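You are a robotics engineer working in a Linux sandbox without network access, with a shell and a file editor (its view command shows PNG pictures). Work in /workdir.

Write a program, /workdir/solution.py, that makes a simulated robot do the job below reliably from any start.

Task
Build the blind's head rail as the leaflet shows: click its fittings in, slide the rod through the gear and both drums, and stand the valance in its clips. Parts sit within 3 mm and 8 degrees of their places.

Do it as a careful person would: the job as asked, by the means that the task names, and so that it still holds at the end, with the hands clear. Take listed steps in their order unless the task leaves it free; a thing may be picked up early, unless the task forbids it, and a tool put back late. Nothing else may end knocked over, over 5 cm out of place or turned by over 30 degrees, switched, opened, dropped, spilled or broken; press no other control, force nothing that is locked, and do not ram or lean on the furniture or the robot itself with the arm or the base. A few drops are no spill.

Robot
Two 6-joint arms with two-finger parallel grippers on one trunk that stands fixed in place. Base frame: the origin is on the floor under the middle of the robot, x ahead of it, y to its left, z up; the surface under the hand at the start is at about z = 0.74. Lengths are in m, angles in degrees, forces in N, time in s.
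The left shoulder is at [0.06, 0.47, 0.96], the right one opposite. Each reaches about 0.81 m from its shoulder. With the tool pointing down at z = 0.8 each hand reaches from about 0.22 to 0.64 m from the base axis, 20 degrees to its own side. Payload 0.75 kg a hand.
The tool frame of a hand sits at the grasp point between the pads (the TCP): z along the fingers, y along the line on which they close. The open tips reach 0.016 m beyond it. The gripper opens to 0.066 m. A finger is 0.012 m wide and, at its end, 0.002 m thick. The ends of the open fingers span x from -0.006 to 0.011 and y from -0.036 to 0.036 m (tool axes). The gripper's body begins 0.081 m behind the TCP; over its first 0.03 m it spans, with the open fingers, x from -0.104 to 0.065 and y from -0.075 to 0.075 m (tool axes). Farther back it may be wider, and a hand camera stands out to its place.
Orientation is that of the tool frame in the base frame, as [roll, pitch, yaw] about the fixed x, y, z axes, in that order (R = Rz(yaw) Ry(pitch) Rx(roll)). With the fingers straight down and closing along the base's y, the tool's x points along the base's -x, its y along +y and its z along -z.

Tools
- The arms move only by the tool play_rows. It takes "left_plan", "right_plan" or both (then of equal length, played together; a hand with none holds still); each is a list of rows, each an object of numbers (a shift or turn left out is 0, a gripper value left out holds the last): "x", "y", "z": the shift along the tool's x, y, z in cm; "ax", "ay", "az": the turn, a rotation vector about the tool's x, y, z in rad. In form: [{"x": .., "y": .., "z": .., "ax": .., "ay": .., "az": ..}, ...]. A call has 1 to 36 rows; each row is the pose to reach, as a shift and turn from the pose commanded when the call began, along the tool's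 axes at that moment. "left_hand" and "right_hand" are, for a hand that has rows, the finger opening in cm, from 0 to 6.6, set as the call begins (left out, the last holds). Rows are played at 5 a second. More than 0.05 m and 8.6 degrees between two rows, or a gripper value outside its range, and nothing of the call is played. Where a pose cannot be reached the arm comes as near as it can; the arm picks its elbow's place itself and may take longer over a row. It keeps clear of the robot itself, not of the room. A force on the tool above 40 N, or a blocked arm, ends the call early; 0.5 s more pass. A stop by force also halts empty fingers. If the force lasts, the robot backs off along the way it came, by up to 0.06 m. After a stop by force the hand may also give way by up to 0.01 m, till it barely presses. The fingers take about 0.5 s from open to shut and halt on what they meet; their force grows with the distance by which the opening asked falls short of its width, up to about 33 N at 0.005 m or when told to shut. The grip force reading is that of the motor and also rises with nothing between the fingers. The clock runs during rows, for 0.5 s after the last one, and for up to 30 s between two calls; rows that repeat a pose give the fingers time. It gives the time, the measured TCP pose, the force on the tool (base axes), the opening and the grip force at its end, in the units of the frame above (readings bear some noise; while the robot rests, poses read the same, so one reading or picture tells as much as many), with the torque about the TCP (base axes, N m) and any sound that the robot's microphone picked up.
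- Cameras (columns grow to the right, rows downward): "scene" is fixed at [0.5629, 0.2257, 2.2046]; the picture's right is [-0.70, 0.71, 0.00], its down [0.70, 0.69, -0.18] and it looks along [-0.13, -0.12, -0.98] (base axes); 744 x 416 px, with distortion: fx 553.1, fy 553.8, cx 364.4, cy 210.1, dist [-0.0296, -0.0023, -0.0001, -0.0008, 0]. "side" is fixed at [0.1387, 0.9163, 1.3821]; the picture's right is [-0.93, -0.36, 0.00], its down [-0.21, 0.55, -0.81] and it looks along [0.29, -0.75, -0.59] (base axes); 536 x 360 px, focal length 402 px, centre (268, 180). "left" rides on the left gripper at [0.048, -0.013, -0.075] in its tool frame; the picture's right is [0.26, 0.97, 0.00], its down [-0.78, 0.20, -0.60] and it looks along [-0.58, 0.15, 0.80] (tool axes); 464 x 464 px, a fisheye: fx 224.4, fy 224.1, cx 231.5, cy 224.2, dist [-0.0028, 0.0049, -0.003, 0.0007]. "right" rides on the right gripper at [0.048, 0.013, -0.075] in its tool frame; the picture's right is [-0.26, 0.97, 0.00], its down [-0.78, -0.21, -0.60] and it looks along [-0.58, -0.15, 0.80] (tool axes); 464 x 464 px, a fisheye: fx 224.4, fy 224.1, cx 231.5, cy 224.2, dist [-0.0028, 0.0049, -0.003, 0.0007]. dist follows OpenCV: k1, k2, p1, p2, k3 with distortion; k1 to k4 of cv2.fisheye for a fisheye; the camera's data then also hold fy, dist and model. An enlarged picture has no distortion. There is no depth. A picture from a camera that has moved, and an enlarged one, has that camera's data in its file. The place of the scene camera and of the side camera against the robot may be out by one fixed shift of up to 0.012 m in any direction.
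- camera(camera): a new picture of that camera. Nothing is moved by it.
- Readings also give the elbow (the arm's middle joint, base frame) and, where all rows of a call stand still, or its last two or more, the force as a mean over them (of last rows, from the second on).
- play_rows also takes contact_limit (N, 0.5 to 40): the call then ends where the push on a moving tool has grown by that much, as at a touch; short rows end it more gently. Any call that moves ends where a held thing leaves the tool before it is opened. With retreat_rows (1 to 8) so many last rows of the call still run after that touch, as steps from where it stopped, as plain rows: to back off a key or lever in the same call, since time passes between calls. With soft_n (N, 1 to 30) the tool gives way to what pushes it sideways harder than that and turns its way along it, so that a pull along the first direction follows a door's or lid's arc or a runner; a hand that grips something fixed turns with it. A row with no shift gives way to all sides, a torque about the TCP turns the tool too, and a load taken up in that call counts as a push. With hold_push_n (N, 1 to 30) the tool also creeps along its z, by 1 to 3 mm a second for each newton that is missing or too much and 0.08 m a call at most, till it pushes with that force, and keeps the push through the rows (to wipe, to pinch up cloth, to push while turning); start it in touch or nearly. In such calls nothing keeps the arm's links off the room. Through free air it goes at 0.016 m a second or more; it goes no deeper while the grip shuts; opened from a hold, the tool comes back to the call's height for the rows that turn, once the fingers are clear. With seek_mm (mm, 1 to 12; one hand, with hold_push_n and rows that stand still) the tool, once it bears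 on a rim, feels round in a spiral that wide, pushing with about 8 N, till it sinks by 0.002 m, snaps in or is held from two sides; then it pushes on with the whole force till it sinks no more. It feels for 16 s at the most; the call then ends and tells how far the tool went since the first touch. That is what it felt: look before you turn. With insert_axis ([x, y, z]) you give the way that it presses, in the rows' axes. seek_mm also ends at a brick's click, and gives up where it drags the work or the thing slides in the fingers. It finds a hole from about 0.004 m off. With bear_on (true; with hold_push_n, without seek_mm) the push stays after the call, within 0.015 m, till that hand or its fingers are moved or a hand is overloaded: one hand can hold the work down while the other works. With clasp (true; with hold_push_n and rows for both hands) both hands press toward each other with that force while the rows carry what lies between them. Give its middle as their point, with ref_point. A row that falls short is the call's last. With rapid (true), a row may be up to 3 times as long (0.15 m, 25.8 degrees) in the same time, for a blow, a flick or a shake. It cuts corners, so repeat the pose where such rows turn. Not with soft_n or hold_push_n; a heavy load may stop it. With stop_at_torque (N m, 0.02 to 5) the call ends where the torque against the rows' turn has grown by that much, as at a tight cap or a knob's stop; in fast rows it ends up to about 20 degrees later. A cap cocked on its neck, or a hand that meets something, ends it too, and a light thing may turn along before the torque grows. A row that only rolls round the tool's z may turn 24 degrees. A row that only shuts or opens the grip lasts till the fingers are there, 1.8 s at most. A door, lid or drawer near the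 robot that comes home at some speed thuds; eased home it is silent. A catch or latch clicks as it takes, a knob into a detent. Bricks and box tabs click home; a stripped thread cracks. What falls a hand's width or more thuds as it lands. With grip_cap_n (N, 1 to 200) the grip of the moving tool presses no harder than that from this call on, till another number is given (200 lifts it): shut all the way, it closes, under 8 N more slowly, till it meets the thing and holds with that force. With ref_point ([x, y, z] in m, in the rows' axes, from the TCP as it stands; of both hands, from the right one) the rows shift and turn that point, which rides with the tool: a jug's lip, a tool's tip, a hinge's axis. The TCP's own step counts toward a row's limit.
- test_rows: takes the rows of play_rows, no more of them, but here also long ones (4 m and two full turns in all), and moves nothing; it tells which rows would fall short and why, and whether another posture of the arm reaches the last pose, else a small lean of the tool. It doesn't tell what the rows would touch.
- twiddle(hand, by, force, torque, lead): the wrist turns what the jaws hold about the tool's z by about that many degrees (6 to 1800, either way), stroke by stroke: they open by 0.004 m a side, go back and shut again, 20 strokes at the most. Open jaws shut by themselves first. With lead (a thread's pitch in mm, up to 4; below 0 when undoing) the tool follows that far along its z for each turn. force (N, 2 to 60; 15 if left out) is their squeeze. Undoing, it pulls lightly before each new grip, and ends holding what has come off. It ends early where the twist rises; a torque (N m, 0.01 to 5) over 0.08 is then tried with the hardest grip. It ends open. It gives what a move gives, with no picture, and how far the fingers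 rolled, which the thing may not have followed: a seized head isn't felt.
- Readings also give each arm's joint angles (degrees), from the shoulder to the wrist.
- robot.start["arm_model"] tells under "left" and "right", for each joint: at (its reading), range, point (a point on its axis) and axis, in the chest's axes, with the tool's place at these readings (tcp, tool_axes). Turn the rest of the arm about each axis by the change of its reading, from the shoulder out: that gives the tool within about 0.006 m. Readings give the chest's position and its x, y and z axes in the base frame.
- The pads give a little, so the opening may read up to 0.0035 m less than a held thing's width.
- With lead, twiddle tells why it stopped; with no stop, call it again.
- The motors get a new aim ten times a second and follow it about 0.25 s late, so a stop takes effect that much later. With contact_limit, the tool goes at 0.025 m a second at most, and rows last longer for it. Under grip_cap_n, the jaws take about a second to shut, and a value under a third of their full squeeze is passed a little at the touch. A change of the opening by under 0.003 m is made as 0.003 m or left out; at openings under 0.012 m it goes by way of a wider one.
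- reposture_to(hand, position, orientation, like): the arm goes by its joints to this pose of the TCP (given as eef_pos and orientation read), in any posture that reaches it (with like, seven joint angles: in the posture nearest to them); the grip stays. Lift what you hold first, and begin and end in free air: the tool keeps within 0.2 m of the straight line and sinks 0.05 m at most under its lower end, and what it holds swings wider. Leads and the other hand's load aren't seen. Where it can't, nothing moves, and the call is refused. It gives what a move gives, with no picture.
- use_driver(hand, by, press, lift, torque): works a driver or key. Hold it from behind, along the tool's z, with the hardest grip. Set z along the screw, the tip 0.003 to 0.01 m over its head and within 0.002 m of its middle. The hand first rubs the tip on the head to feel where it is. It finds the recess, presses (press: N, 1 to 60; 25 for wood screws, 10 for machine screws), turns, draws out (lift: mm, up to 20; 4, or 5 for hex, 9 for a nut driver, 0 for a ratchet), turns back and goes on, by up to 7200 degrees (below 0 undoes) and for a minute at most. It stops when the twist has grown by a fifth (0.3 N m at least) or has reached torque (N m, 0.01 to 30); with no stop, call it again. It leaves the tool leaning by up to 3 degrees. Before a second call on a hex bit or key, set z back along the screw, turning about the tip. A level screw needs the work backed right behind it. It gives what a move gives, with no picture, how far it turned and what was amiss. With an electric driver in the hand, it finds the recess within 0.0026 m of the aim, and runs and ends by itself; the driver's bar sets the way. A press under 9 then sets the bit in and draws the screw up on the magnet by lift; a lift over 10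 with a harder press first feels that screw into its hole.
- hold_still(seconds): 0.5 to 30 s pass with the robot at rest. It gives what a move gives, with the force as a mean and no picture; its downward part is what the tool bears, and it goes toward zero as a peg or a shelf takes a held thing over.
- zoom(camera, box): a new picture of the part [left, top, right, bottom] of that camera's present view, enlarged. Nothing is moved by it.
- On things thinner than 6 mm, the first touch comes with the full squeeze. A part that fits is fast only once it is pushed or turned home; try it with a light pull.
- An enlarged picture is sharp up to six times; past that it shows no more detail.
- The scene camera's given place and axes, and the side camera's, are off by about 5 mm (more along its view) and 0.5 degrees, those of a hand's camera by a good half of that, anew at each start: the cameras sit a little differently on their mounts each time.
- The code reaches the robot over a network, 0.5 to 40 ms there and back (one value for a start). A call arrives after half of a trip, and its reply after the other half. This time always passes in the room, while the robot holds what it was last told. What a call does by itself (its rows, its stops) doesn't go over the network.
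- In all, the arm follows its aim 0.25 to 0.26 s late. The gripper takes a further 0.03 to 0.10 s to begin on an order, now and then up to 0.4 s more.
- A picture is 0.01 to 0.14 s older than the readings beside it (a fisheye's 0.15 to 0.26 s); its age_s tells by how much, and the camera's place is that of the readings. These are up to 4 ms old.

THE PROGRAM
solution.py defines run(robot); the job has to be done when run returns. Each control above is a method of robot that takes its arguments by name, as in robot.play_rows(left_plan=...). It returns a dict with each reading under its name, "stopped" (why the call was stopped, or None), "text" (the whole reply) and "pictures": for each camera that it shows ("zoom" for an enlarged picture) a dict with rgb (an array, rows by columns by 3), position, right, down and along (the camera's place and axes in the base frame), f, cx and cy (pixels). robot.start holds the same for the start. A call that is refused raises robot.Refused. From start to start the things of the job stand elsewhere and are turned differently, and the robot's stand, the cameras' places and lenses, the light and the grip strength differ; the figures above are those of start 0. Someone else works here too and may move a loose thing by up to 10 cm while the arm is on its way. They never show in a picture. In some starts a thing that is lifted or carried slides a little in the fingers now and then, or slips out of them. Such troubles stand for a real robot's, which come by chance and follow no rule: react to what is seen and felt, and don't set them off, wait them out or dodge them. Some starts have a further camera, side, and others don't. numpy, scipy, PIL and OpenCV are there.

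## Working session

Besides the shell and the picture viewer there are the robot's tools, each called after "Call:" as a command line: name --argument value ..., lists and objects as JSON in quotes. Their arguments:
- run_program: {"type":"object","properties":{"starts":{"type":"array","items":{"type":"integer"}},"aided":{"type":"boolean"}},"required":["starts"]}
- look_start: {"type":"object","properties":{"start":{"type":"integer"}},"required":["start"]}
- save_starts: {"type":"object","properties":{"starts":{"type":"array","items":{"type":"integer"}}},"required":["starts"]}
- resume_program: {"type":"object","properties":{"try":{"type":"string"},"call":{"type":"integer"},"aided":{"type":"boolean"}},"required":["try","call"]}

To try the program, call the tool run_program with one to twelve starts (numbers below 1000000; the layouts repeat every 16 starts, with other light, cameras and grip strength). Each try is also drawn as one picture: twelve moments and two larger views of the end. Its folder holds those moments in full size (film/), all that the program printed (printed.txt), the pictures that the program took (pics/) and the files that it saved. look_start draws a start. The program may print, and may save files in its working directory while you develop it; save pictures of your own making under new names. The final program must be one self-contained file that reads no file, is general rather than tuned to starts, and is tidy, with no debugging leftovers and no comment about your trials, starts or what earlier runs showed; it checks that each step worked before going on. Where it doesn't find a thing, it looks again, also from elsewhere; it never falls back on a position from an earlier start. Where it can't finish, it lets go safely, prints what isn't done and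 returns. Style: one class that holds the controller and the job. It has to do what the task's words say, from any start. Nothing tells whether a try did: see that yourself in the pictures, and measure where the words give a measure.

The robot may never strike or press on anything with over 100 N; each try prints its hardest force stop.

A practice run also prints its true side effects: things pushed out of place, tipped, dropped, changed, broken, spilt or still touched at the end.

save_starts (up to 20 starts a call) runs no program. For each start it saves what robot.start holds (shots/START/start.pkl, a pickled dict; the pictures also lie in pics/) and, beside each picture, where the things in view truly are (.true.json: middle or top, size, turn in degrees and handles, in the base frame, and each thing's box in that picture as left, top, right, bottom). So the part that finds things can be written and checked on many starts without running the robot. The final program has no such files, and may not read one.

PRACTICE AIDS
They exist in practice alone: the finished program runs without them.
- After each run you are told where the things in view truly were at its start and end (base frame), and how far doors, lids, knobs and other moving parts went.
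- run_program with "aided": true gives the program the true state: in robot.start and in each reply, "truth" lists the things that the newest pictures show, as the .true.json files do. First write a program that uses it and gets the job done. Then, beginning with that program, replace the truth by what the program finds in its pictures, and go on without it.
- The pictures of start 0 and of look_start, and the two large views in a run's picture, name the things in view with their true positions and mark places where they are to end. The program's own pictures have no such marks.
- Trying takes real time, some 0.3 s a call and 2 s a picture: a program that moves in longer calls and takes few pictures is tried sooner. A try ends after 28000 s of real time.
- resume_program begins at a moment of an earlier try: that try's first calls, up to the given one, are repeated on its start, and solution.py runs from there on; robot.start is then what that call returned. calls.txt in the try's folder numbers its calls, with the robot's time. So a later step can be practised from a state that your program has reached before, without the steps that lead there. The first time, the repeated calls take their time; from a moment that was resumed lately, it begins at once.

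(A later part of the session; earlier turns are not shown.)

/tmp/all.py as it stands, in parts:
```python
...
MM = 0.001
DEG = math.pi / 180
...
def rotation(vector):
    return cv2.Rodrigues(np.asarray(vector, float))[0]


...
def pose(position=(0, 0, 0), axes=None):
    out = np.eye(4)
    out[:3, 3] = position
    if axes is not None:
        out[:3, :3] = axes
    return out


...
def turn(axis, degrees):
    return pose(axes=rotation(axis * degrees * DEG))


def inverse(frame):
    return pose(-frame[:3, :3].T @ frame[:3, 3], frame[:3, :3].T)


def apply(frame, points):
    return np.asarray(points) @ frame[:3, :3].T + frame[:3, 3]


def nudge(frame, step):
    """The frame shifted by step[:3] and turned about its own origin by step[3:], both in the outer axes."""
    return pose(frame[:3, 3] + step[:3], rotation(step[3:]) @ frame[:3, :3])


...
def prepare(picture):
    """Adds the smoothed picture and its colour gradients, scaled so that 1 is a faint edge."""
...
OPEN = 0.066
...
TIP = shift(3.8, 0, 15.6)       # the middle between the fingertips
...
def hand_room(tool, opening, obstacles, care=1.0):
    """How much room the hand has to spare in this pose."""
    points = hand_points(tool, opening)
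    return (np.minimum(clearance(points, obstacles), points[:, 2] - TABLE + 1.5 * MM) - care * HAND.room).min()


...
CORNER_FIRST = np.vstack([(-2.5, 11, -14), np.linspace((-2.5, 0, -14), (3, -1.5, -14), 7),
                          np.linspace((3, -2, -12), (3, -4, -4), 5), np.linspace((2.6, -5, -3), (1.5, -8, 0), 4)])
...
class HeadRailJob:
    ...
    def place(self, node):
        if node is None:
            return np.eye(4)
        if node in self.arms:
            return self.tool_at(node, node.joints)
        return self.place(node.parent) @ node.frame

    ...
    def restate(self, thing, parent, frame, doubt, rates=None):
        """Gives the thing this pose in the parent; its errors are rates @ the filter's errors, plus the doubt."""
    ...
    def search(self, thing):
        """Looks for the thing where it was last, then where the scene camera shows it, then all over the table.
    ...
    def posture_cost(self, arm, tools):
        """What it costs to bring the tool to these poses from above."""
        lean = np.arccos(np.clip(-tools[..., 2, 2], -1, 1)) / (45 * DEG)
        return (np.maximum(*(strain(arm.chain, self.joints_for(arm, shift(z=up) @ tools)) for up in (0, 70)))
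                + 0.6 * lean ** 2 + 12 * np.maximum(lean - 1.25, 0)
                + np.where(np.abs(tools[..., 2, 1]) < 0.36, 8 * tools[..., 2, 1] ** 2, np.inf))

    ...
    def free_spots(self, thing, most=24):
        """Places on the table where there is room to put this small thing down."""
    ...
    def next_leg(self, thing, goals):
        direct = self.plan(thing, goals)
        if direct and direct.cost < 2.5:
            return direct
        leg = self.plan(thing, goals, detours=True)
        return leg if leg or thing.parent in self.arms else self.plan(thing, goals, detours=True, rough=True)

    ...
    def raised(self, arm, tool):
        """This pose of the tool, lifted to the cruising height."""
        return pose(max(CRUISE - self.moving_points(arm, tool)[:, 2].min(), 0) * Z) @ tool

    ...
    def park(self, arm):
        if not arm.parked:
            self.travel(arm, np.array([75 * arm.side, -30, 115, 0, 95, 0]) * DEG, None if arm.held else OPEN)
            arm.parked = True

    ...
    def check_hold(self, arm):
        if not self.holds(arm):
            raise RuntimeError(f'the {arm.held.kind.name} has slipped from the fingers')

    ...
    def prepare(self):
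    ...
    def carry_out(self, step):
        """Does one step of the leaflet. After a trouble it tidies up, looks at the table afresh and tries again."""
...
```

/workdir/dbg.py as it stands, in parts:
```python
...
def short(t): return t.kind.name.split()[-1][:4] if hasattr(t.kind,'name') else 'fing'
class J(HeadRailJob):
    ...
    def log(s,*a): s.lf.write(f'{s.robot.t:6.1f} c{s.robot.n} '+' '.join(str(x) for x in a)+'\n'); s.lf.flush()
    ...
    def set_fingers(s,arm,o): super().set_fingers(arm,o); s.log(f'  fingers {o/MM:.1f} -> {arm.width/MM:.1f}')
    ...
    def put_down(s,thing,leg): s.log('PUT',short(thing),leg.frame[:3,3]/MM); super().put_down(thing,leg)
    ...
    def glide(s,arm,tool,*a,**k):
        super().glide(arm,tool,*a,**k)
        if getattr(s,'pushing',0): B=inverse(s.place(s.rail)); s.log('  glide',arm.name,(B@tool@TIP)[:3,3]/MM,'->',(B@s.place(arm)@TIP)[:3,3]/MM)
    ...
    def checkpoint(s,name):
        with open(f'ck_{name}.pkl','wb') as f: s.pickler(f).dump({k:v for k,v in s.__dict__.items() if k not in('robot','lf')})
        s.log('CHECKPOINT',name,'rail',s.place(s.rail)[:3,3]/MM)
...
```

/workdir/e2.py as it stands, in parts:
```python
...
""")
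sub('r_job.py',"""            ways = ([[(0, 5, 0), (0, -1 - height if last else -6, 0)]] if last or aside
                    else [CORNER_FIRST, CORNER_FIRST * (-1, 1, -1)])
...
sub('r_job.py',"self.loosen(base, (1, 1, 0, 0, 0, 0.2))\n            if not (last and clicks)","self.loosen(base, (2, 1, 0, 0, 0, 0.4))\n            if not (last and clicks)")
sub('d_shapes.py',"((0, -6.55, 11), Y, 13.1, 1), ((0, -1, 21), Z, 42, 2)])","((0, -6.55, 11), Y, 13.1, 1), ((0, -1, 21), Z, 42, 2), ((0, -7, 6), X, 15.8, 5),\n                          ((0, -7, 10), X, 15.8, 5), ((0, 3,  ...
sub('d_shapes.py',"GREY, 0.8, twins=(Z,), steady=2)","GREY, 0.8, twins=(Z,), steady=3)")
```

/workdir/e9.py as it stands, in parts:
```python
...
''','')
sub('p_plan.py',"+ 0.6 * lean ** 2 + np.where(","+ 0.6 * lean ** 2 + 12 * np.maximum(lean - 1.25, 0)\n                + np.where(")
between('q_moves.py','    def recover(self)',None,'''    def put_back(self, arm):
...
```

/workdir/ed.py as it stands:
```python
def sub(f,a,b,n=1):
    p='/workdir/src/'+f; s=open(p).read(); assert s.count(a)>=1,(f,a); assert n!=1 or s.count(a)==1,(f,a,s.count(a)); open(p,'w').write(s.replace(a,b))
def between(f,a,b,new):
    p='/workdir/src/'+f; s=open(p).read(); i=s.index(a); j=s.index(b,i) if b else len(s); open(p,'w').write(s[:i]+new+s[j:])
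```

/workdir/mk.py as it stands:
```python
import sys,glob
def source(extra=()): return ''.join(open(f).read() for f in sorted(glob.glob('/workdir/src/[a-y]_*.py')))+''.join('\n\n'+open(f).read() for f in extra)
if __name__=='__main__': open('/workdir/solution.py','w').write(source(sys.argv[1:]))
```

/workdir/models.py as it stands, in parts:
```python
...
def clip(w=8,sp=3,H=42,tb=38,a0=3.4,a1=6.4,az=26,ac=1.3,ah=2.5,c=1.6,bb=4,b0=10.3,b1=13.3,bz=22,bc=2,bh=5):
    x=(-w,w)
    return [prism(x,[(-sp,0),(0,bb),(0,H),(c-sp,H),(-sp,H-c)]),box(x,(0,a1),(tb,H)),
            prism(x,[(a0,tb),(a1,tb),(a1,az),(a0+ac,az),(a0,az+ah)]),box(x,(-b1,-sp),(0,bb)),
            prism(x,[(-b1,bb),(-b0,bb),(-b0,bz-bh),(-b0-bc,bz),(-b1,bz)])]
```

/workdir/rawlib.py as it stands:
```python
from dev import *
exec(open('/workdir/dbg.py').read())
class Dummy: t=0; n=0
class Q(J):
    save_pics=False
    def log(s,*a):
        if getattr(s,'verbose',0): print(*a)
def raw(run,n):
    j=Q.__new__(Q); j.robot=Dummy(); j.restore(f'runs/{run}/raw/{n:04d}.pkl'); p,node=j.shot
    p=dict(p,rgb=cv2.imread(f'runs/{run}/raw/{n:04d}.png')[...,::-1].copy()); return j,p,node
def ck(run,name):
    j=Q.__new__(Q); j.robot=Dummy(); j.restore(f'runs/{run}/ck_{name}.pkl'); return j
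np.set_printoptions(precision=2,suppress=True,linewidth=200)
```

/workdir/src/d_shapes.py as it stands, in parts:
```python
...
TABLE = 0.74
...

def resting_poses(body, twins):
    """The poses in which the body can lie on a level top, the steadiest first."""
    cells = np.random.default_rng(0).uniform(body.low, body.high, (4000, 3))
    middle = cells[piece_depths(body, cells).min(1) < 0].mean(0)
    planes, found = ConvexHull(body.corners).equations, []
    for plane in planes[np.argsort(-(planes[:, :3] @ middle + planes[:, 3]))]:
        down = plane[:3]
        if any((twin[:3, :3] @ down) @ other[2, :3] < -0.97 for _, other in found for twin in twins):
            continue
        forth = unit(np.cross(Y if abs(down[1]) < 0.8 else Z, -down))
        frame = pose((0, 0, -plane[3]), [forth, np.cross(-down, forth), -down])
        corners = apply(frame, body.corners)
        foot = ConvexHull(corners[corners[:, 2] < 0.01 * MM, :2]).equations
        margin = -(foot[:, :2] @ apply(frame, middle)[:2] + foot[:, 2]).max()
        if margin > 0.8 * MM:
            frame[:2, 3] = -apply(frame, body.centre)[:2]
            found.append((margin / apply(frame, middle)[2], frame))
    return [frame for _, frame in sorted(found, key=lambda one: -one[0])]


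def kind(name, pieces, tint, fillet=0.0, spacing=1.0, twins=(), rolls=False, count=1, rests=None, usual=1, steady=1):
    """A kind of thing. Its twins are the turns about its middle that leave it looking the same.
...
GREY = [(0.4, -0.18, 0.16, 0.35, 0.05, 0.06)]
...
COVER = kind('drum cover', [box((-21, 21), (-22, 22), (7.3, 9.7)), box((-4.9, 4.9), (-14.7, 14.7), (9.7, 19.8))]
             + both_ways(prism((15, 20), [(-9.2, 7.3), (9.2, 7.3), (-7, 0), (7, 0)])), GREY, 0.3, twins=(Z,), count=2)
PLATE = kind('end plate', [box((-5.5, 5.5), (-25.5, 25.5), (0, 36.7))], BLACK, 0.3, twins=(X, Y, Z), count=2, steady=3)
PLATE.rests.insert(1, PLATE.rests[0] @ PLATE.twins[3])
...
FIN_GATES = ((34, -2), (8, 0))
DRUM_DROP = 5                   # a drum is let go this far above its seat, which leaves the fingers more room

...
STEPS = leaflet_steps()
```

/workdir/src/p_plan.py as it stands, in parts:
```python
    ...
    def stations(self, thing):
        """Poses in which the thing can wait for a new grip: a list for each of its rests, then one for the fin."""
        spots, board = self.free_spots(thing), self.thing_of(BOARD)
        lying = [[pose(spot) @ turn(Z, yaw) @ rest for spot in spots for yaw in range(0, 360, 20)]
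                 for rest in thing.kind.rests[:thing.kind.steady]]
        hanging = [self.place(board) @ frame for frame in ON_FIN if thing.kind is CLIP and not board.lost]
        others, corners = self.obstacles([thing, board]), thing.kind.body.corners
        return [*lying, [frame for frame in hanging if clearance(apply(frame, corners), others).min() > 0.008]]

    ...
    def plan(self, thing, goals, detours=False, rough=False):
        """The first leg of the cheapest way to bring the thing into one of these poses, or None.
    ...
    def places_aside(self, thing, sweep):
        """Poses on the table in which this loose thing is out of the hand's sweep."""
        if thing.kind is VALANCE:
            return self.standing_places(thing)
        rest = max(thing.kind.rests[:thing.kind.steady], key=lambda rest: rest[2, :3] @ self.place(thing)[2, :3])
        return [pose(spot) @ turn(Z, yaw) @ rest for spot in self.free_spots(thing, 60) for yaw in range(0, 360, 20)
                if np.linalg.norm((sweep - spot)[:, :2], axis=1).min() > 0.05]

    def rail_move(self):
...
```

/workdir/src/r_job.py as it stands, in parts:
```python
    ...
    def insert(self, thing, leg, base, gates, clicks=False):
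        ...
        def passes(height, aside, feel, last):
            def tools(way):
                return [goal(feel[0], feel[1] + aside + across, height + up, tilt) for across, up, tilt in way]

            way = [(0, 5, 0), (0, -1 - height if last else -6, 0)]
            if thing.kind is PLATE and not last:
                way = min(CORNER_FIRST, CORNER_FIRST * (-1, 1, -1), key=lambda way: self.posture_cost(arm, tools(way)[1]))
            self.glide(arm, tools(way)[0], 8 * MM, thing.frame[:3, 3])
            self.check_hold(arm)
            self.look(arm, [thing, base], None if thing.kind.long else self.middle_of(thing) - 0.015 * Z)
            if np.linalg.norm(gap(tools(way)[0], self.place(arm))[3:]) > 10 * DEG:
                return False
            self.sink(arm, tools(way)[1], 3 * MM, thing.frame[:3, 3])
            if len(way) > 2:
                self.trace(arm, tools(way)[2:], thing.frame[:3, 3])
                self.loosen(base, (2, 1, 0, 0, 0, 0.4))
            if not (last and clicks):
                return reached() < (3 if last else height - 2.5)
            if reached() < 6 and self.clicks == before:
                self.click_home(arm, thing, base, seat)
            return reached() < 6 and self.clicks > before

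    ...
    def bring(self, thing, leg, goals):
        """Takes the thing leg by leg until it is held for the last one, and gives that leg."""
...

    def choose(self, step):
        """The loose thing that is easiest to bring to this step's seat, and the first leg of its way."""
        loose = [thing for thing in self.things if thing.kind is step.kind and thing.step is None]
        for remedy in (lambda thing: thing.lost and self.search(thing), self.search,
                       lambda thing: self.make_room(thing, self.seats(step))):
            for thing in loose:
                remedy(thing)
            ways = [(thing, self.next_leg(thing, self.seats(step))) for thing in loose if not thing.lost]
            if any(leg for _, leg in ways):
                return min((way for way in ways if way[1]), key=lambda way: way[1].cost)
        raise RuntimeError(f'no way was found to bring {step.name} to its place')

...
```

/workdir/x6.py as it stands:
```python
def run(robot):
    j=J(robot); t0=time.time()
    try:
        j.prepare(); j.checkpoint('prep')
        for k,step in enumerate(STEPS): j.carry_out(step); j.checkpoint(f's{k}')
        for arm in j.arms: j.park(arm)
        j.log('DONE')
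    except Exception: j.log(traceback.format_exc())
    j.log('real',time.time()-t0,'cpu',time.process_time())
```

```bash
cd /workdir && cat src/o_see.py; cat dbg.py | head -150
```

```text
    # ------------------------------------------------------------ looking

    def snap(self, camera, box=None):
        if box is None:
            return self.read(self.robot.camera(camera=camera))['pictures'][camera]
        return self.read(self.robot.zoom(camera=camera, box=[int(side) for side in box]))['pictures']['zoom']

    def close_up(self, arm, middle):
        """An enlarged picture from the hand's camera around this point."""
        point, size = apply(inverse(self.place(arm.camera)), middle), np.array(arm.lens['rgb'].shape[1::-1])
        part = size * np.clip(0.12 / np.linalg.norm(point), 0.2, 0.5)
        corner = np.clip(project(arm.lens, point) - part / 2, 0, size - part)
        return self.snap(arm.name, (*corner, *(corner + part)))

    def look(self, arm, things, middle=None, more=3, least=0.3):
        """Measures these things, and some around them, with the hand's camera; enlarged if a middle is given."""
        picture = self.snap(arm.name) if middle is None else self.close_up(arm, middle)
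        if not arm.held and arm.finger_views < 12:
            arm.finger_views += 1
            self.measure(picture, arm.camera, self.fingers(arm))
        others = [thing for thing in self.things if not (thing in things or thing.lost or thing.kind is LEAFLET)]
        shown = np.array([self.in_view(picture, arm.camera, thing) for thing in others])
        together = things + [others[k] for k in np.argsort(-shown)[:more] if shown[k] > 80]
        for thing in things:
            held = thing.parent in self.arms
            behind = [other for other in together if held and other is not thing and other.kind.long]
            self.notice_shift(self.without(picture, arm.camera, behind), arm.camera, thing)
        good = self.measure(picture, arm.camera, together, least) if together else []
        self.disturbed |= any(other.parent is None and other.found < 0.12 for other in together[len(things):])
        return good[:len(things)]

    def without(self, picture, camera, things):
        """The picture with the edges of these things dulled, so that they aren't taken for another's."""
        fit, faint = self.fit(picture, camera, things) if things else None, prepare(picture)['faint'].copy()
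        for frame, edges in zip(fit.frames, fit.samples) if fit else ():
            strokes = apply(frame, edges.points[:, None] + edges.along[:, None] * [[-2 * MM], [2 * MM]])
            cv2.polylines(faint, list(np.rint(project(picture, strokes)).astype(np.int32)), False, 300, 3)
        return dict(picture, faint=faint)

    def notice_shift(self, picture, camera, thing):
        """Lets the thing's pose go if the picture clearly shows it some way off: slid in the fingers, or pushed."""
        expected, before = self.fit(picture, camera, [thing]), self.covariance.copy()
        if expected is None or expected.amount[0] < 25:
            return
        spin = 0.2 / thing.kind.body.radius
        if thing.parent in self.arms:
            self.loosen(thing, (3, 0.2, 3, 0.5, 4 + spin / 2, 0.5), TIP[:3, 3])
        else:
            self.loosen(thing, (5, 5, 0, 0, 0, spin))
        moved = self.fit(picture, camera, [thing])
        if (moved is not None and moved.found[0] > max(expected.found[0] + 0.08, 0.35)
                and moved.amount[0] > 0.7 * expected.amount[0]):
            self.learn(moved, [True])
        else:
            self.covariance = before

    def watch_end(self, valance):
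        """Measures the valance on the rail lengthwise, by where its bright top ends. Tells whether that end shows."""
        arm, along = self.hover_over(apply(self.place(self.rail), (-0.18, -0.02, 0))), np.arange(-30, 30, 0.25)
        line = box((along - 225) * np.sign(valance.frame[0, 0]), (0,), (52,)) * MM
        end = apply(self.place(valance), line.mean(0))
        if not all(self.look(arm, [self.rail, valance], end)):
            return False
        picture = prepare(self.close_up(arm, end))
        pixels = project(picture, apply(self.relative(valance, arm.camera), line))
        light = np.log(sample(picture['smooth'], pixels).mean(1) + 4)
        steps = light[12:] - light[:-12]
        frame = shift(along[steps.argmax() + 6]) @ valance.frame
        self.restate(valance, self.rail, frame, (0.7, 0.3, 0.3, 0.5, 0.1, 0.1))
        return steps.max() > 0.25

    def calibrate(self, arm):
        """Looks at the work from several sides, which shows how far the arm is from its readings."""
        for along, reach, height, roll, pitch, spin in CALIBRATION_VIEWS:
            facing = self.viewpoint(arm, apply(self.place(self.rail), (along * arm.side, 0, 0)), reach, height)
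            self.go_to(arm, facing @ turn(Y, pitch) @ turn(X, -roll) @ turn(Z, spin))
            self.look(arm, [], more=10)

    # ------------------------------------------------------------ searching

    @staticmethod
    def viewpoint(arm, point, reach=0.55, height=0.15):
        """The pose in which the hand looks down on this point past its fingers, or toward it if it is out of reach."""
        x, y, _ = point - arm.chain.shoulder
        return (pose((*arm.chain.shoulder[:2], TABLE + height)) @ turn(Z, math.atan2(y, x) / DEG)
                @ pose(np.clip(math.hypot(x, y) + 0.03, 0.25, reach) * X) @ DOWN)

    def hover_over(self, point):
        """Brings the nearer hand's camera over this point, and gives that arm."""
        arm = self.arms[int(point[1] < 0)]
        self.go_to(arm, self.viewpoint(arm, point), None if arm.held else OPEN)
        return arm

    def scene_view(self, area):
        """The table from above, with this area of it taken in enlarged pictures."""
        whole = self.snap('scene')
        camera, size = camera_pose(whole), np.array(whole['rgb'].shape[1::-1])
        grid = box(np.arange(*area[:2], 0.01), np.arange(*area[2:], 0.01), (TABLE + 0.01,))
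        pixels = project(whole, apply(inverse(camera), grid))
        pixels, pictures = pixels[((pixels > 0) & (pixels < size)).all(1)], [whole]
        tile = size * min(GRAIN * whole['f'] / (camera[2, 3] - TABLE), 1)

        def corners(values, k):
            count = math.ceil((np.ptp(values) + 6) / (tile[k] - 6))
            return np.clip(np.linspace(values.min() - 3, values.max() + 3 - tile[k], count), 0, size[k] - tile[k])

        for top in corners(pixels[:, 1], 1) if len(pixels) else ():
            for left in corners(pixels[np.abs(pixels[:, 1] - top - tile[1] / 2) <= tile[1] / 2 + 4, 0], 0):
                pictures.append(self.snap('scene', (left, top, left + tile[0], top + tile[1])))
        return overhead([(picture, camera_pose(picture)) for picture in pictures], WORK_AREA)

    def take_note(self, thing, seen, camera):
        """Takes over a sighting. Of the poses that look alike, the one nearest to the thing's last is meant.

        A rod or valance that shows in line with one of its slots is in that slot.
        """
        doubt = (2, 1, 0.1, 0.1, 0.1, 0.3) if seen.kind.long else (0.8, 0.8, 0.1, 0.1, 0.1, 2)
        twin = max(thing.kind.twins if thing.kind is PLATE else LEVEL,
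                   key=lambda twin: np.trace((inverse(self.place(thing)) @ seen.frame @ twin)[:3, :3]))
        self.sighted(thing, camera, seen.frame @ twin, (2, 2, 3, 8, 8, 3) if seen.leaning else doubt)
        thing.lost = False
        for base, slot in ((self.thing_of(base), slot) for kind, base, slot in SLOTS if kind is thing.kind):
            ends = apply(inverse(slot) @ self.relative(thing, base), box((-0.12, 0.12), (0,), (0,)))
            if not base.lost and np.abs(ends[:, 1]).max() < 0.008:
                self.restate(thing, base, pose(ends[:, 0].mean() * X) @ slot, (4, 1.5, 0.3, 0.1, 0.2, 0.4))

    def refind(self, view, things, hidden):
        """Finds these things anew in the scene camera's view. Those that it doesn't show are left as they were."""
        things, known = list(things), self.obstacles(things + hidden)
        sightings = find_things(view, self.place(self.scene), [thing.kind for thing in things], known)
        pairs = [(math.dist(self.middle_of(thing)[:2], apply(seen.frame, seen.kind.body.centre)[:2]), seen, thing)
                 for seen in sightings for thing in things if thing.kind is seen.kind]
        while pairs:
            distance, seen, thing = min(pairs, key=lambda pair: pair[0])
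            pairs = [pair for pair in pairs if pair[1] is not seen and pair[2] is not thing]
            if thing.lost or (0.008 < distance < 0.15 and seen.merit > 1.8):
                self.take_note(thing, seen, self.scene)

    def survey(self):
        """Takes both arms out of the way and finds all loose things with the scene camera, the large ones first."""
        for arm in self.arms:
            self.park(arm)
        view, rest = self.scene_view((0.17, 0.78, -0.42, 0.8)), self.thing_of(REST)
        first, self.disturbed = rest.lost, False
        self.refind(view, [self.rail, self.thing_of(BOARD), rest], self.things)
        for kind, _, frame in SLOTS[:2] if first and not rest.lost else ():
            self.restate(self.thing_of(kind), rest, frame, (1.5, 1.5, 0.3, 0.1, 0.2, 0.4))
            self.thing_of(kind).lost = False
        small = [thing for thing in self.things if thing.kind in FITTINGS and (thing.parent is None or thing.lost)]
        self.refind(view, [thing for thing in map(self.thing_of, (LEAFLET, ROD, VALANCE)) if thing.lost], small)
        self.refind(view, small, [])

    def inspect(self, thing, spot):
        """Looks closely for the thing around this spot, in whatever way it may lie. Tells whether it is there.

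        A thing whose place is known, but hidden from the hand's camera, is left as it is.
        """
        arm = self.hover_over(spot)
        if not thing.lost and self.in_view(arm.lens, arm.camera, thing) < 60:
            return True
        thing.lost = True
        self.look(arm, [])
        camera, reach = self.place(arm.camera), 0.12 + thing.kind.body.radius
        view = overhead([(self.snap(arm.name), camera), (self.close_up(arm, spot), camera)],
                        (spot[0] - reach, spot[0] + reach, spot[1] - reach, spot[1] + reach))
        for seen in find_things(view, camera_pose(view), [thing.kind], self.screens(arm.camera)):
            self.take_note(thing, seen, arm.camera)
            thing.lost = not self.look(arm, [thing], self.middle_of(thing), least=0.38)[0]
        return not thing.lost

    def search(self, thing):
        """Looks for the thing where it was last, then where the scene camera shows it, then all over the table.

        The scene camera is enough for a long thing, of which a hand's camera shows only a part.
        """
        last = self.middle_of(thing) * (1, 1, 0) + TABLE * Z
        if not thing.kind.long and self.inspect(thing, last):
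            return
        self.survey()
        if not thing.lost and (thing.kind.long or self.inspect(thing, self.middle_of(thing))):
            return
        spots = box((0.3, 0.46, 0.62), np.arange(-0.3, 0.6, 0.175), (TABLE,))
        if not any(self.inspect(thing, spot) for spot in spots[np.argsort(np.linalg.norm(spots - last, axis=1))]):
            self.survey()
            if thing.lost:
                raise RuntimeError(f'the {thing.kind.name} is nowhere to be seen')
import pickle,time,traceback,os,io,sys
np.set_printoptions(precision=1,suppress=True,linewidth=200)
KN={k.name:k for k in FITTINGS+[RAIL,BOARD,REST,LEAFLET,ROD,VALANCE]}
KN.update({s.name:s for s in STEPS})
class Proxy:
    def __init__(s,robot): s.r=robot; s.n=0; s.start=robot.start; s.Refused=robot.Refused; s.t=0; s.f=open('calls.log','w'); s.truth=None
    def __getattr__(s,name):
        def call(**k):
            r=getattr(s.r,name)(**k); s.n+=1; s.t=r.get('time',s.t); s.truth=r.get('truth',s.truth)
            s.f.write(f'--- {s.n} {name}\n'+r['text']+'\n'); s.f.flush(); return r
        return call
def short(t): return t.kind.name.split()[-1][:4] if hasattr(t.kind,'name') else 'fing'
class J(HeadRailJob):
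    save_pics=True
    def log(s,*a): s.lf.write(f'{s.robot.t:6.1f} c{s.robot.n} '+' '.join(str(x) for x in a)+'\n'); s.lf.flush()
    def __init__(s,robot):
        s.lf=open('log.txt','w'); s.npic=0; os.makedirs('ov',exist_ok=True); super().__init__(Proxy(robot))
    def read(s,reply):
        r=super().read(reply)
        for l in reply['text'].splitlines():
            if l.startswith('heard'): s.log('  SOUND',l)
        if reply.get('stopped'): s.log('STOP',reply['stopped'])
        if 'out of reach' in reply['text']: s.log('OUT OF REACH')
        return r
    def measure(s,picture,camera,things,*a,**k):
        before=[s.relative(t,camera) for t in things]; g=super().measure(picture,camera,things,*a,**k)
        if things and things[0].at is None: return g
        s.npic+=1; C=s.place(camera)
        s.log(f'  look{s.npic}',' '.join(f'{short(t)}{getattr(t,"found",0)*100:.0f}'+(f'{C[:3,:3]@gap(s.relative(t,camera),b)[:3]/MM}' if k<2 else '') for k,(t,b) in enumerate(zip(things,before))))
        if s.save_pics:
            items=[(t.kind.body,s.relative(t,camera)) for t in things]+[(b,inverse(C)@f) for b,f in s.screens(camera,things)]
            im=(255*(np.clip(picture['rgb'][...,::-1],0,255)/255.)**0.75).astype(np.uint8); im=cv2.resize(im,None,fx=2,fy=2,interpolation=cv2.INTER_CUBIC)
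            for k in range(len(things)):
                e=edge_samples(picture,items,k,4,1500)
                for u,v in (project(picture,apply(items[k][1],e.points))+0.5)*2-0.5: cv2.circle(im,(int(u*16),int(v*16)),14,[(0,255,0),(0,0,255),(255,0,255),(0,255,255),(255,255,0)][k%5],-1,cv2.LINE_AA,4)
            cv2.imwrite(f'ov/{s.npic:03d}.jpg',im)
        return g
    def err(s,arm,tool): return gap(s.place(arm)@TIP,tool@TIP)/DOUBT_UNITS
    def notice_shift(s,picture,camera,thing):
        b=thing.frame.copy(); super().notice_shift(picture,camera,thing)
        if not np.array_equal(b,thing.frame): s.log('  SHIFT',short(thing),'held' if thing.parent in s.arms else '',gap(thing.frame,b)/DOUBT_UNITS)
    def sink(s,arm,tool,*a,**k):
        n=s.robot.n; e=s.err(arm,tool); super().sink(arm,tool,*a,**k); s.log('  sink',s.robot.n-n,e[:3],'->',s.err(arm,tool),round(arm.drag[1]/DEG,2))
    def set_fingers(s,arm,o): super().set_fingers(arm,o); s.log(f'  fingers {o/MM:.1f} -> {arm.width/MM:.1f}')
    def bear_down(s,arm,force,*a,**k):
        T=s.place(arm); r=super().bear_down(arm,force,*a,**k); s.log('  bear',force,s.err(arm,T)); return r
    def pick(s,thing,leg):
        s.log('PICK',short(thing),leg.arm.name,f'w{leg.width/MM:.0f} o{leg.opening/MM:.0f} tw{np.linalg.norm(leg.twist)/DEG:.0f} final{int(leg.final)} cost{leg.cost:.1f}',s.middle_of(thing)/MM,'z',(s.place(thing)@leg.grip)[:3,2]*10); super().pick(thing,leg)
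        s.log('  in hand',gap(inverse(TIP)@thing.frame@leg.grip@TIP,np.eye(4))/DOUBT_UNITS)
    def put_down(s,thing,leg): s.log('PUT',short(thing),leg.frame[:3,3]/MM); super().put_down(thing,leg)
    def offset(s,thing,base,seat):
        r=super().offset(thing,base,seat)
        if getattr(s,'off_n',0)!=s.robot.n: s.off_n=s.robot.n; s.log('  offset',r,rotvec(s.relative(thing,base)[:3,:3]@seat[:3,:3].T)/DEG)
        return r
    def make_room(s,thing,goals): s.log('MAKE ROOM',short(thing)); super().make_room(thing,goals)
    def shift_rail(s): s.log('RAIL at',s.place(s.rail)[:3,3]/MM); super().shift_rail(); s.log('RAIL now',s.place(s.rail)[:3,3]/MM)
    def insert(s,thing,leg,*a):
        s.log('INSERT',short(thing),'on',short(a[0]),f'release{leg.release/MM:.0f}','z',(leg.frame@inverse(thing.frame))[:3,2]*10); r=super().insert(thing,leg,*a); s.log('  seated',r,thing.frame[:3,3]/MM,rotvec(thing.frame[:3,:3])/DEG); return r
    def slide(s,arm,tip,*a):
        r=super().slide(arm,tip,*a); s.log('  slide',round(tip),apply(s.relative(arm.held,s.rail),ROD_TIP*MM*X)/MM,rotvec(s.relative(arm.held,s.rail)[:3,:3])/DEG); return r
    def watch_rod(s,arm):
        super().watch_rod(arm); s.log('  watched',apply(s.relative(arm.held,s.rail),ROD_TIP*MM*X)/MM)
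    def push_rod(s,rod,home):
        s.log('PUSH',round(s.rod_tip(rod),1)); s.pushing=True
        try: super().push_rod(rod,home)
        finally: s.pushing=False
    def glide(s,arm,tool,*a,**k):
        super().glide(arm,tool,*a,**k)
        if getattr(s,'pushing',0): B=inverse(s.place(s.rail)); s.log('  glide',arm.name,(B@tool@TIP)[:3,3]/MM,'->',(B@s.place(arm)@TIP)[:3,3]/MM)
    def hold_rail(s,arm):
        super().hold_rail(arm); T=s.relative(arm,s.rail)@TIP; s.log('HOLD',T[:3,3]/MM,'z',T[:3,2]*10)
    def locate_rail(s,arm):
        b=s.place(s.rail); super().locate_rail(arm); s.log('  rail moved',gap(s.place(s.rail),b)/DOUBT_UNITS)
    def survey(s):
        s.log('SURVEY'); super().survey(); s.log('  lost',[short(t) for t in s.things if t.lost])
    def take_note(s,thing,seen,camera):
        if s.robot.t>40: s.log('  NOTE',short(thing),s.middle_of(thing)/MM,'->',apply(seen.frame,seen.kind.body.centre)/MM,'up',seen.frame[2,:3],f'm{seen.merit:.1f}')
        super().take_note(thing,seen,camera)
    def inspect(s,thing,spot):
        s.log('INSPECT',short(thing),spot/MM); r=super().inspect(thing,spot); s.log('  ->',r); return r
    def recover(s): s.log('TROUBLE',getattr(s,'last','')); super().recover()
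    def fit_part(s,step):
        try: return super().fit_part(step)
        except Exception as e: s.last=str(e); raise
    def fit_rod(s,step):
        try: return super().fit_rod(step)
        except Exception as e: s.last=str(e); raise
    def fit(s,picture,camera,things):
        s.nfit=getattr(s,'nfit',0)+1; return super().fit(picture,camera,things)
    def snap(s,camera,box=None):
        p=super().snap(camera,box); os.makedirs('raw',exist_ok=True); cv2.imwrite(f'raw/{s.robot.n:04d}.png',p['rgb'][...,::-1])
        node=s.scene if camera=='scene' else s.arms[camera=='right'].camera
        if node is not s.scene:
            with open(f'raw/{s.robot.n:04d}.pkl','wb') as f: s.pickler(f).dump(dict({k:v for k,v in s.__dict__.items() if k not in('robot','lf','table_marks')},shot=({k:v for k,v in p.items() if k!='rgb'},node)))
        return p
    def pickler(s,f):
        for a in s.arms: a.lens=dict(a.lens,rgb=np.zeros(a.lens['rgb'].shape[:2]+(0,)))
        class P(pickle.Pickler):
            def persistent_id(p,o): return next((n for n,k in KN.items() if k is o),None) if isinstance(o,Record) else None
        return P(f)
    def checkpoint(s,name):
        with open(f'ck_{name}.pkl','wb') as f: s.pickler(f).dump({k:v for k,v in s.__dict__.items() if k not in('robot','lf')})
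        s.log('CHECKPOINT',name,'rail',s.place(s.rail)[:3,3]/MM)
    def restore(s,fn):
        class U(pickle.Unpickler):
            def persistent_load(p,n): return KN[n]
        s.__dict__.update(U(open(fn,'rb')).load())
        for a in s.arms: a.bearing=getattr(a,'bearing',False)
        s.mishaps=[]; s.target=DOWN
    def press(s,arm,tools,force):
        s.log('PRESS',arm.name,(tools[0]@TIP)[:3,3]/MM,force)
        try: super().press(arm,tools,force)
        except Exception as e: s.log('  press failed',e); raise
        T=s.relative(arm,s.rail)@TIP; s.log('  pressed at',T[:3,3]/MM,'z',T[:3,2]*10)
```

```bash
cd /workdir && python3 - <<'E'
from ed import *
sub('d_shapes.py','''def resting_poses(body, twins):
''','''def set_down(body, axes):
    """The pose in which the body, turned so, touches a level top right under the origin."""
    return pose(-np.append((axes @ body.centre)[:2], (body.corners @ axes[2]).min()), axes)


def resting_poses(body, twins):
''')
sub('d_shapes.py','''        frame = pose((0, 0, -plane[3]), [forth, np.cross(-down, forth), -down])
''','''        frame = set_down(body, np.array([forth, np.cross(-down, forth), -down]))
''')
sub('d_shapes.py','''            frame[:2, 3] = -apply(frame, body.centre)[:2]
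''','')
sub('d_shapes.py','''DRUM_DROP = 5 ''','''# A cover that is let go on an edge at one of these slants falls on its feet.
COVER_SLANTS = [set_down(COVER.body, rotation(slant * DEG)) for slant in (50 * Y, 60 * X, 72 * X)]
DRUM_DROP = 5 ''')
sub('r_job.py','''    def choose(self, step):
''','''    def turn_over(self, thing):
        """Puts a cover that lies on its back on its feet again."""
        for slant in COVER_SLANTS if thing.kind is COVER and self.place(thing)[2, 2] < 0 else ():
            places = [pose(spot) @ turn(Z, yaw) @ slant for spot in self.free_spots(thing) for yaw in range(0, 360, 20)]
            leg = self.next_leg(thing, places) if places else None
            if leg:
                self.put_down(thing, self.bring(thing, leg, lambda: places))
                return self.search(thing)

    def choose(self, step):
''')
sub('r_job.py','''        for remedy in (lambda thing: thing.lost and self.search(thing), self.search,
''','''        for remedy in (lambda thing: thing.lost and self.search(thing), self.search, self.turn_over,
''')
sub('r_job.py','''                way = min(CORNER_FIRST, CORNER_FIRST * (-1, 1, -1), key=lambda way: self.posture_cost(arm, tools(way)[1]))
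''','''                ways = (CORNER_FIRST, CORNER_FIRST * (-1, 1, -1))
                way = min(ways, key=lambda way: self.posture_cost(arm, tools(way)[1]))
''')
E
python3 mk.py dbg.py x6.py; cat > h15.py <<'E'
from rawlib import *
k=7; st=STEPS[k]
j=ck('036_start98','s6')
t=[t for t in j.things if t.kind is COVER and t.step is None][0]
for r,rest in enumerate(COVER.rests):
    print(rest.round(4)[:3].tolist())
    if r==0: continue
    for spot,yaw in (((0.35,0.04),90),((0.35,0.04),0),((0.45,-0.1),140),((0.45,-0.1),50),((0.35,-0.2),20),((0.55,-0.2),70),((0.25,0.19),111),((0.25,-0.1),30)):
        j.restate(t,None,pose((*spot,TABLE))@turn(Z,yaw)@rest,np.ones(6)); out=[]
        for slant in COVER_SLANTS:
            places=[pose(s)@turn(Z,y)@slant for s in j.free_spots(t) for y in range(0,360,20)]
            p=j.next_leg(t,places)
            out.append('NONE' if p is None else f"{p.arm.name[0]}{'F' if p.final else 'P'}w{p.width/MM:.0f}t{np.linalg.norm(p.twist)/DEG:.0f}:{p.cost:.1f}")
        print(r,spot,yaw,*out,flush=True)
E
time python3 h15.py
```

```text
[[1.0, 0.0, 0.0, -0.0], [0.0, 1.0, 0.0, -0.0], [0.0, 0.0, 1.0, -0.0]]
[[-1.0, 0.0, 0.0, -0.0], [0.0, 1.0, -0.0, -0.0], [-0.0, -0.0, -1.0, 0.0198]]
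1 (0.35, 0.04) 90 NONE NONE NONE
Still running in the background as job /tmp/bash_jobs.1000/290cca7c463d (pid 14244).
```

```bash
cd /workdir && kill -- -$(cat /tmp/bash_jobs.1000/290cca7c463d/pid); cat > h16.py <<'E'
from rawlib import *
G=COVER.grips
def ok(frame):
    T=pose((0.4,0,TABLE))@frame@G.tools
    lean=np.degrees(np.arccos(np.clip(-T[:,2,2],-1,1)))
    room=np.array([hand_room(t,w,[]) for t,w in zip(T,G.widths)])/MM
    return lean,room,np.abs(T[:,2,1])<0.36
for r in (1,2):
    l0,r0,y0=ok(COVER.rests[r])
    print('rest',r,'pickable',sorted({(round(w/MM),round(l)) for w,l,rr,y in zip(G.widths,l0,r0,y0) if rr>1 and y}))
    for ax,ang in (('Y',40),('Y',50),('Y',60),('X',60),('X',72),('X',80)):
        l1,r1,y1=ok(set_down(COVER.body,rotation(ang*DEG*globals()[ax])))
        c=[(round(w/MM),round(a),round(b),round(x,1),round(y,1)) for w,a,b,x,y,u,v in zip(G.widths,l0,l1,r0,r1,y0,y1) if u and v and max(a,b)<70]
        c.sort(key=lambda q:-min(q[3],q[4])); print(' ',ax,ang,c[:4])
E
timeout 200 python3 h16.py
```

```text
rest 1 pickable [(42, 0), (42, 7), (42, 8), (42, 15), (42, 22), (42, 23), (42, 30), (42, 38), (42, 45), (42, 52), (44, 0), (44, 8), (44, 15), (44, 22), (44, 23), (44, 30), (44, 38), (44, 45), (44, 53)]
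  Y 40 []
  Y 50 [(44, 67, 63, np.float64(-16.0), np.float64(-29.1)), (44, 68, 63, np.float64(-51.0), np.float64(2.5))]
  Y 60 [(44, 52, 68, np.float64(-12.8), np.float64(-5.7)), (44, 67, 53, np.float64(-16.0), np.float64(-2.6)), (44, 60, 60, np.float64(-2.4), np.float64(-22.0)), (44, 60, 60, np.float64(-32.3), np.float64(7.9))]
  X 60 [(42, 52, 68, np.float64(-10.3), np.float64(-8.9)), (42, 68, 52, np.float64(-13.5), np.float64(-5.7)), (42, 60, 60, np.float64(0.1), np.float64(-25.2)), (42, 60, 60, np.float64(-29.8), np.float64(4.7))]
  X 72 [(42, 45, 63, np.float64(9.0), np.float64(1.4)), (42, 60, 48, np.float64(0.1), np.float64(8.2)), (42, 52, 56, np.float64(-10.3), np.float64(15.0)), (42, 52, 56, np.float64(8.9), np.float64(-11.4))]
  X 80 [(42, 45, 55, np.float64(9.0), np.float64(15.0)), (42, 52, 48, np.float64(8.9), np.float64(10.5)), (42, 38, 63, np.float64(9.3), np.float64(3.2)), (42, 60, 40, np.float64(0.1), np.float64(15.0))]
rest 2 pickable [(29, 5), (29, 13), (44, 2), (44, 5), (44, 10), (44, 13), (44, 17), (44, 20), (44, 25), (44, 28), (44, 32), (44, 35), (44, 40), (44, 43), (44, 47), (44, 50), (44, 55), (44, 58)]
  Y 40 []
  Y 50 []
  Y 60 []
  X 60 []
  X 72 []
  X 80 []
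```

```bash
cd /workdir && python3 - <<'E'
from ed import *
between('d_shapes.py','# A cover that is let go','DRUM_DROP = 5 ','''# A cover that is let go on its edge at this slant falls on its feet.
COVER_SLANT = set_down(COVER.body, rotation(76 * DEG * X))
''')
between('r_job.py','    def turn_over','    def choose','''    def turn_over(self, thing):
        """Puts a cover that lies on its back on its feet again."""
        if thing.kind is COVER and self.place(thing)[2, 2] < 0:
            places = placings(self.free_spots(thing, 12), COVER_SLANT)
            leg = self.plan(thing, places, detours=True) if places else None
            if leg:
                self.put_down(thing, self.bring(thing, leg, lambda: places))
                self.search(thing)

''')
sub('d_shapes.py','''def resting_poses(body, twins):
''','''def placings(spots, rest):
    """This way to lie, at each of these spots and turned every way."""
    return [pose(spot) @ turn(Z, yaw) @ rest for spot in spots for yaw in range(0, 360, 20)]


def resting_poses(body, twins):
''')
sub('p_plan.py','''        lying = [[pose(spot) @ turn(Z, yaw) @ rest for spot in spots for yaw in range(0, 360, 20)]
                 for rest in thing.kind.rests[:thing.kind.steady]]
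''','''        lying = [placings(spots, rest) for rest in thing.kind.rests[:thing.kind.steady]]
''')
sub('p_plan.py','''        return [pose(spot) @ turn(Z, yaw) @ rest for spot in self.free_spots(thing, 60) for yaw in range(0, 360, 20)
                if np.linalg.norm((sweep - spot)[:, :2], axis=1).min() > 0.05]
''','''        return placings([spot for spot in self.free_spots(thing, 60)
                         if np.linalg.norm((sweep - spot)[:, :2], axis=1).min() > 0.05], rest)
''')
sub('d_shapes.py','''(7, 0)])), GREY, 0.3, twins=(Z,), count=2)''','''(7, 0)])), GREY, 0.3,
             twins=(Z,), count=2, steady=2)''')
E
grep -n -A3 "DRUM_DROP = 5\|^COVER_SLANT" src/d_shapes.py | head; python3 mk.py dbg.py x6.py; cat > h15.py <<'E'
from rawlib import *
import time
j=ck('036_start98','s6')
t=[t for t in j.things if t.kind is COVER and t.step is None][0]
for r,rest in enumerate(COVER.rests):
    if r==0: continue
    for spot,yaw in (((0.35,0.04),90),((0.35,0.04),0),((0.45,-0.1),140),((0.45,-0.1),50),((0.35,-0.2),20),((0.55,-0.2),70),((0.25,0.19),111),((0.25,-0.1),30)):
        j.restate(t,None,pose((*spot,TABLE))@turn(Z,yaw)@rest,np.ones(6)); t0=time.time()
        p=j.plan(t,placings(j.free_spots(t,12),COVER_SLANT),detours=True)
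        print(r,spot,yaw,'NONE' if p is None else f"{p.arm.name[0]}{'F' if p.final else 'P'}w{p.width/MM:.0f}t{np.linalg.norm(p.twist)/DEG:.0f}:{p.cost:.1f}",round(time.time()-t0),flush=True)
E
timeout 240 python3 h15.py
```

```text
264:COVER_SLANT = set_down(COVER.body, rotation(76 * DEG * X))
265:DRUM_DROP = 5                   # a drum is let go this far above its seat, which leaves the fingers more room
266-
267-
268-def leaflet_steps():
1 (0.35, 0.04) 90 lPw44t0:7.3 27
1 (0.35, 0.04) 0 lFw42t0:4.7 27
1 (0.45, -0.1) 140 rPw44t0:7.4 30
1 (0.45, -0.1) 50 rFw42t0:4.7 32
1 (0.35, -0.2) 20 rFw42t0:4.4 33
1 (0.55, -0.2) 70 rFw42t0:4.3 31
1 (0.25, 0.19) 111 lPw44t0:7.3 30
```

```bash
cd /workdir && cat x6.py; cat > x16.py <<'E'
class K(J):
    drop=False
    def pick(s,thing,leg):
        super().pick(thing,leg)
        if s.drop and thing.kind is COVER:
            s.drop=False; arm=leg.arm; T=s.place(arm); g=np.random.default_rng(s.robot.n)
            for _ in range(30):
                U=nudge(T@TIP,(0,0,0.005,*(T[:3,1]*g.uniform(-0.9,0.9))))@inverse(TIP)
                if np.isfinite(s.posture_cost(arm,U)): s.glide(arm,s.raised(arm,U)); break
            s.log('DROP',short(thing)); s.set_fingers(arm,OPEN); arm.gripped=math.inf; s.check_hold(arm)
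    def turn_over(s,thing):
        s.log('TURN OVER',short(thing),s.place(thing)[2,:3]); super().turn_over(thing); s.log('  turned',s.place(thing)[2,:3],thing.lost)
    def recover(s):
        if time.time()-s.t0>4400: raise KeyError('time')
        super().recover()
def run(robot):
    j=K(robot); j.t0=t0=time.time()
    try:
        j.prepare(); j.checkpoint('prep')
        for k,step in enumerate(STEPS):
            j.drop=k==6
            j.carry_out(step)
            j.checkpoint(f's{k}')
        for arm in j.arms: j.park(arm)
        j.log('DONE')
    except Exception: j.log(traceback.format_exc())
    j.log('real',time.time()-t0,'cpu',time.process_time())
E
python3 mk.py dbg.py x16.py && python3 -c "import solution"; ps aux --sort=-%cpu | head -3 | cut -c1-150; df -h . | tail -1
```

```text
def run(robot):
    j=J(robot); t0=time.time()
    try:
        j.prepare(); j.checkpoint('prep')
        for k,step in enumerate(STEPS): j.carry_out(step); j.checkpoint(f's{k}')
        for arm in j.arms: j.park(arm)
        j.log('DONE')
    except Exception: j.log(traceback.format_exc())
    j.log('real',time.time()-t0,'cpu',time.process_time())
USER       PID %CPU %MEM    VSZ   RSS TTY      STAT START   TIME COMMAND
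root      8468  0.5  0.0      0     0 ?        I    Dec26   3:04 [kdamond.0]
/dev/vda        252G   23G   60G  28% /
```

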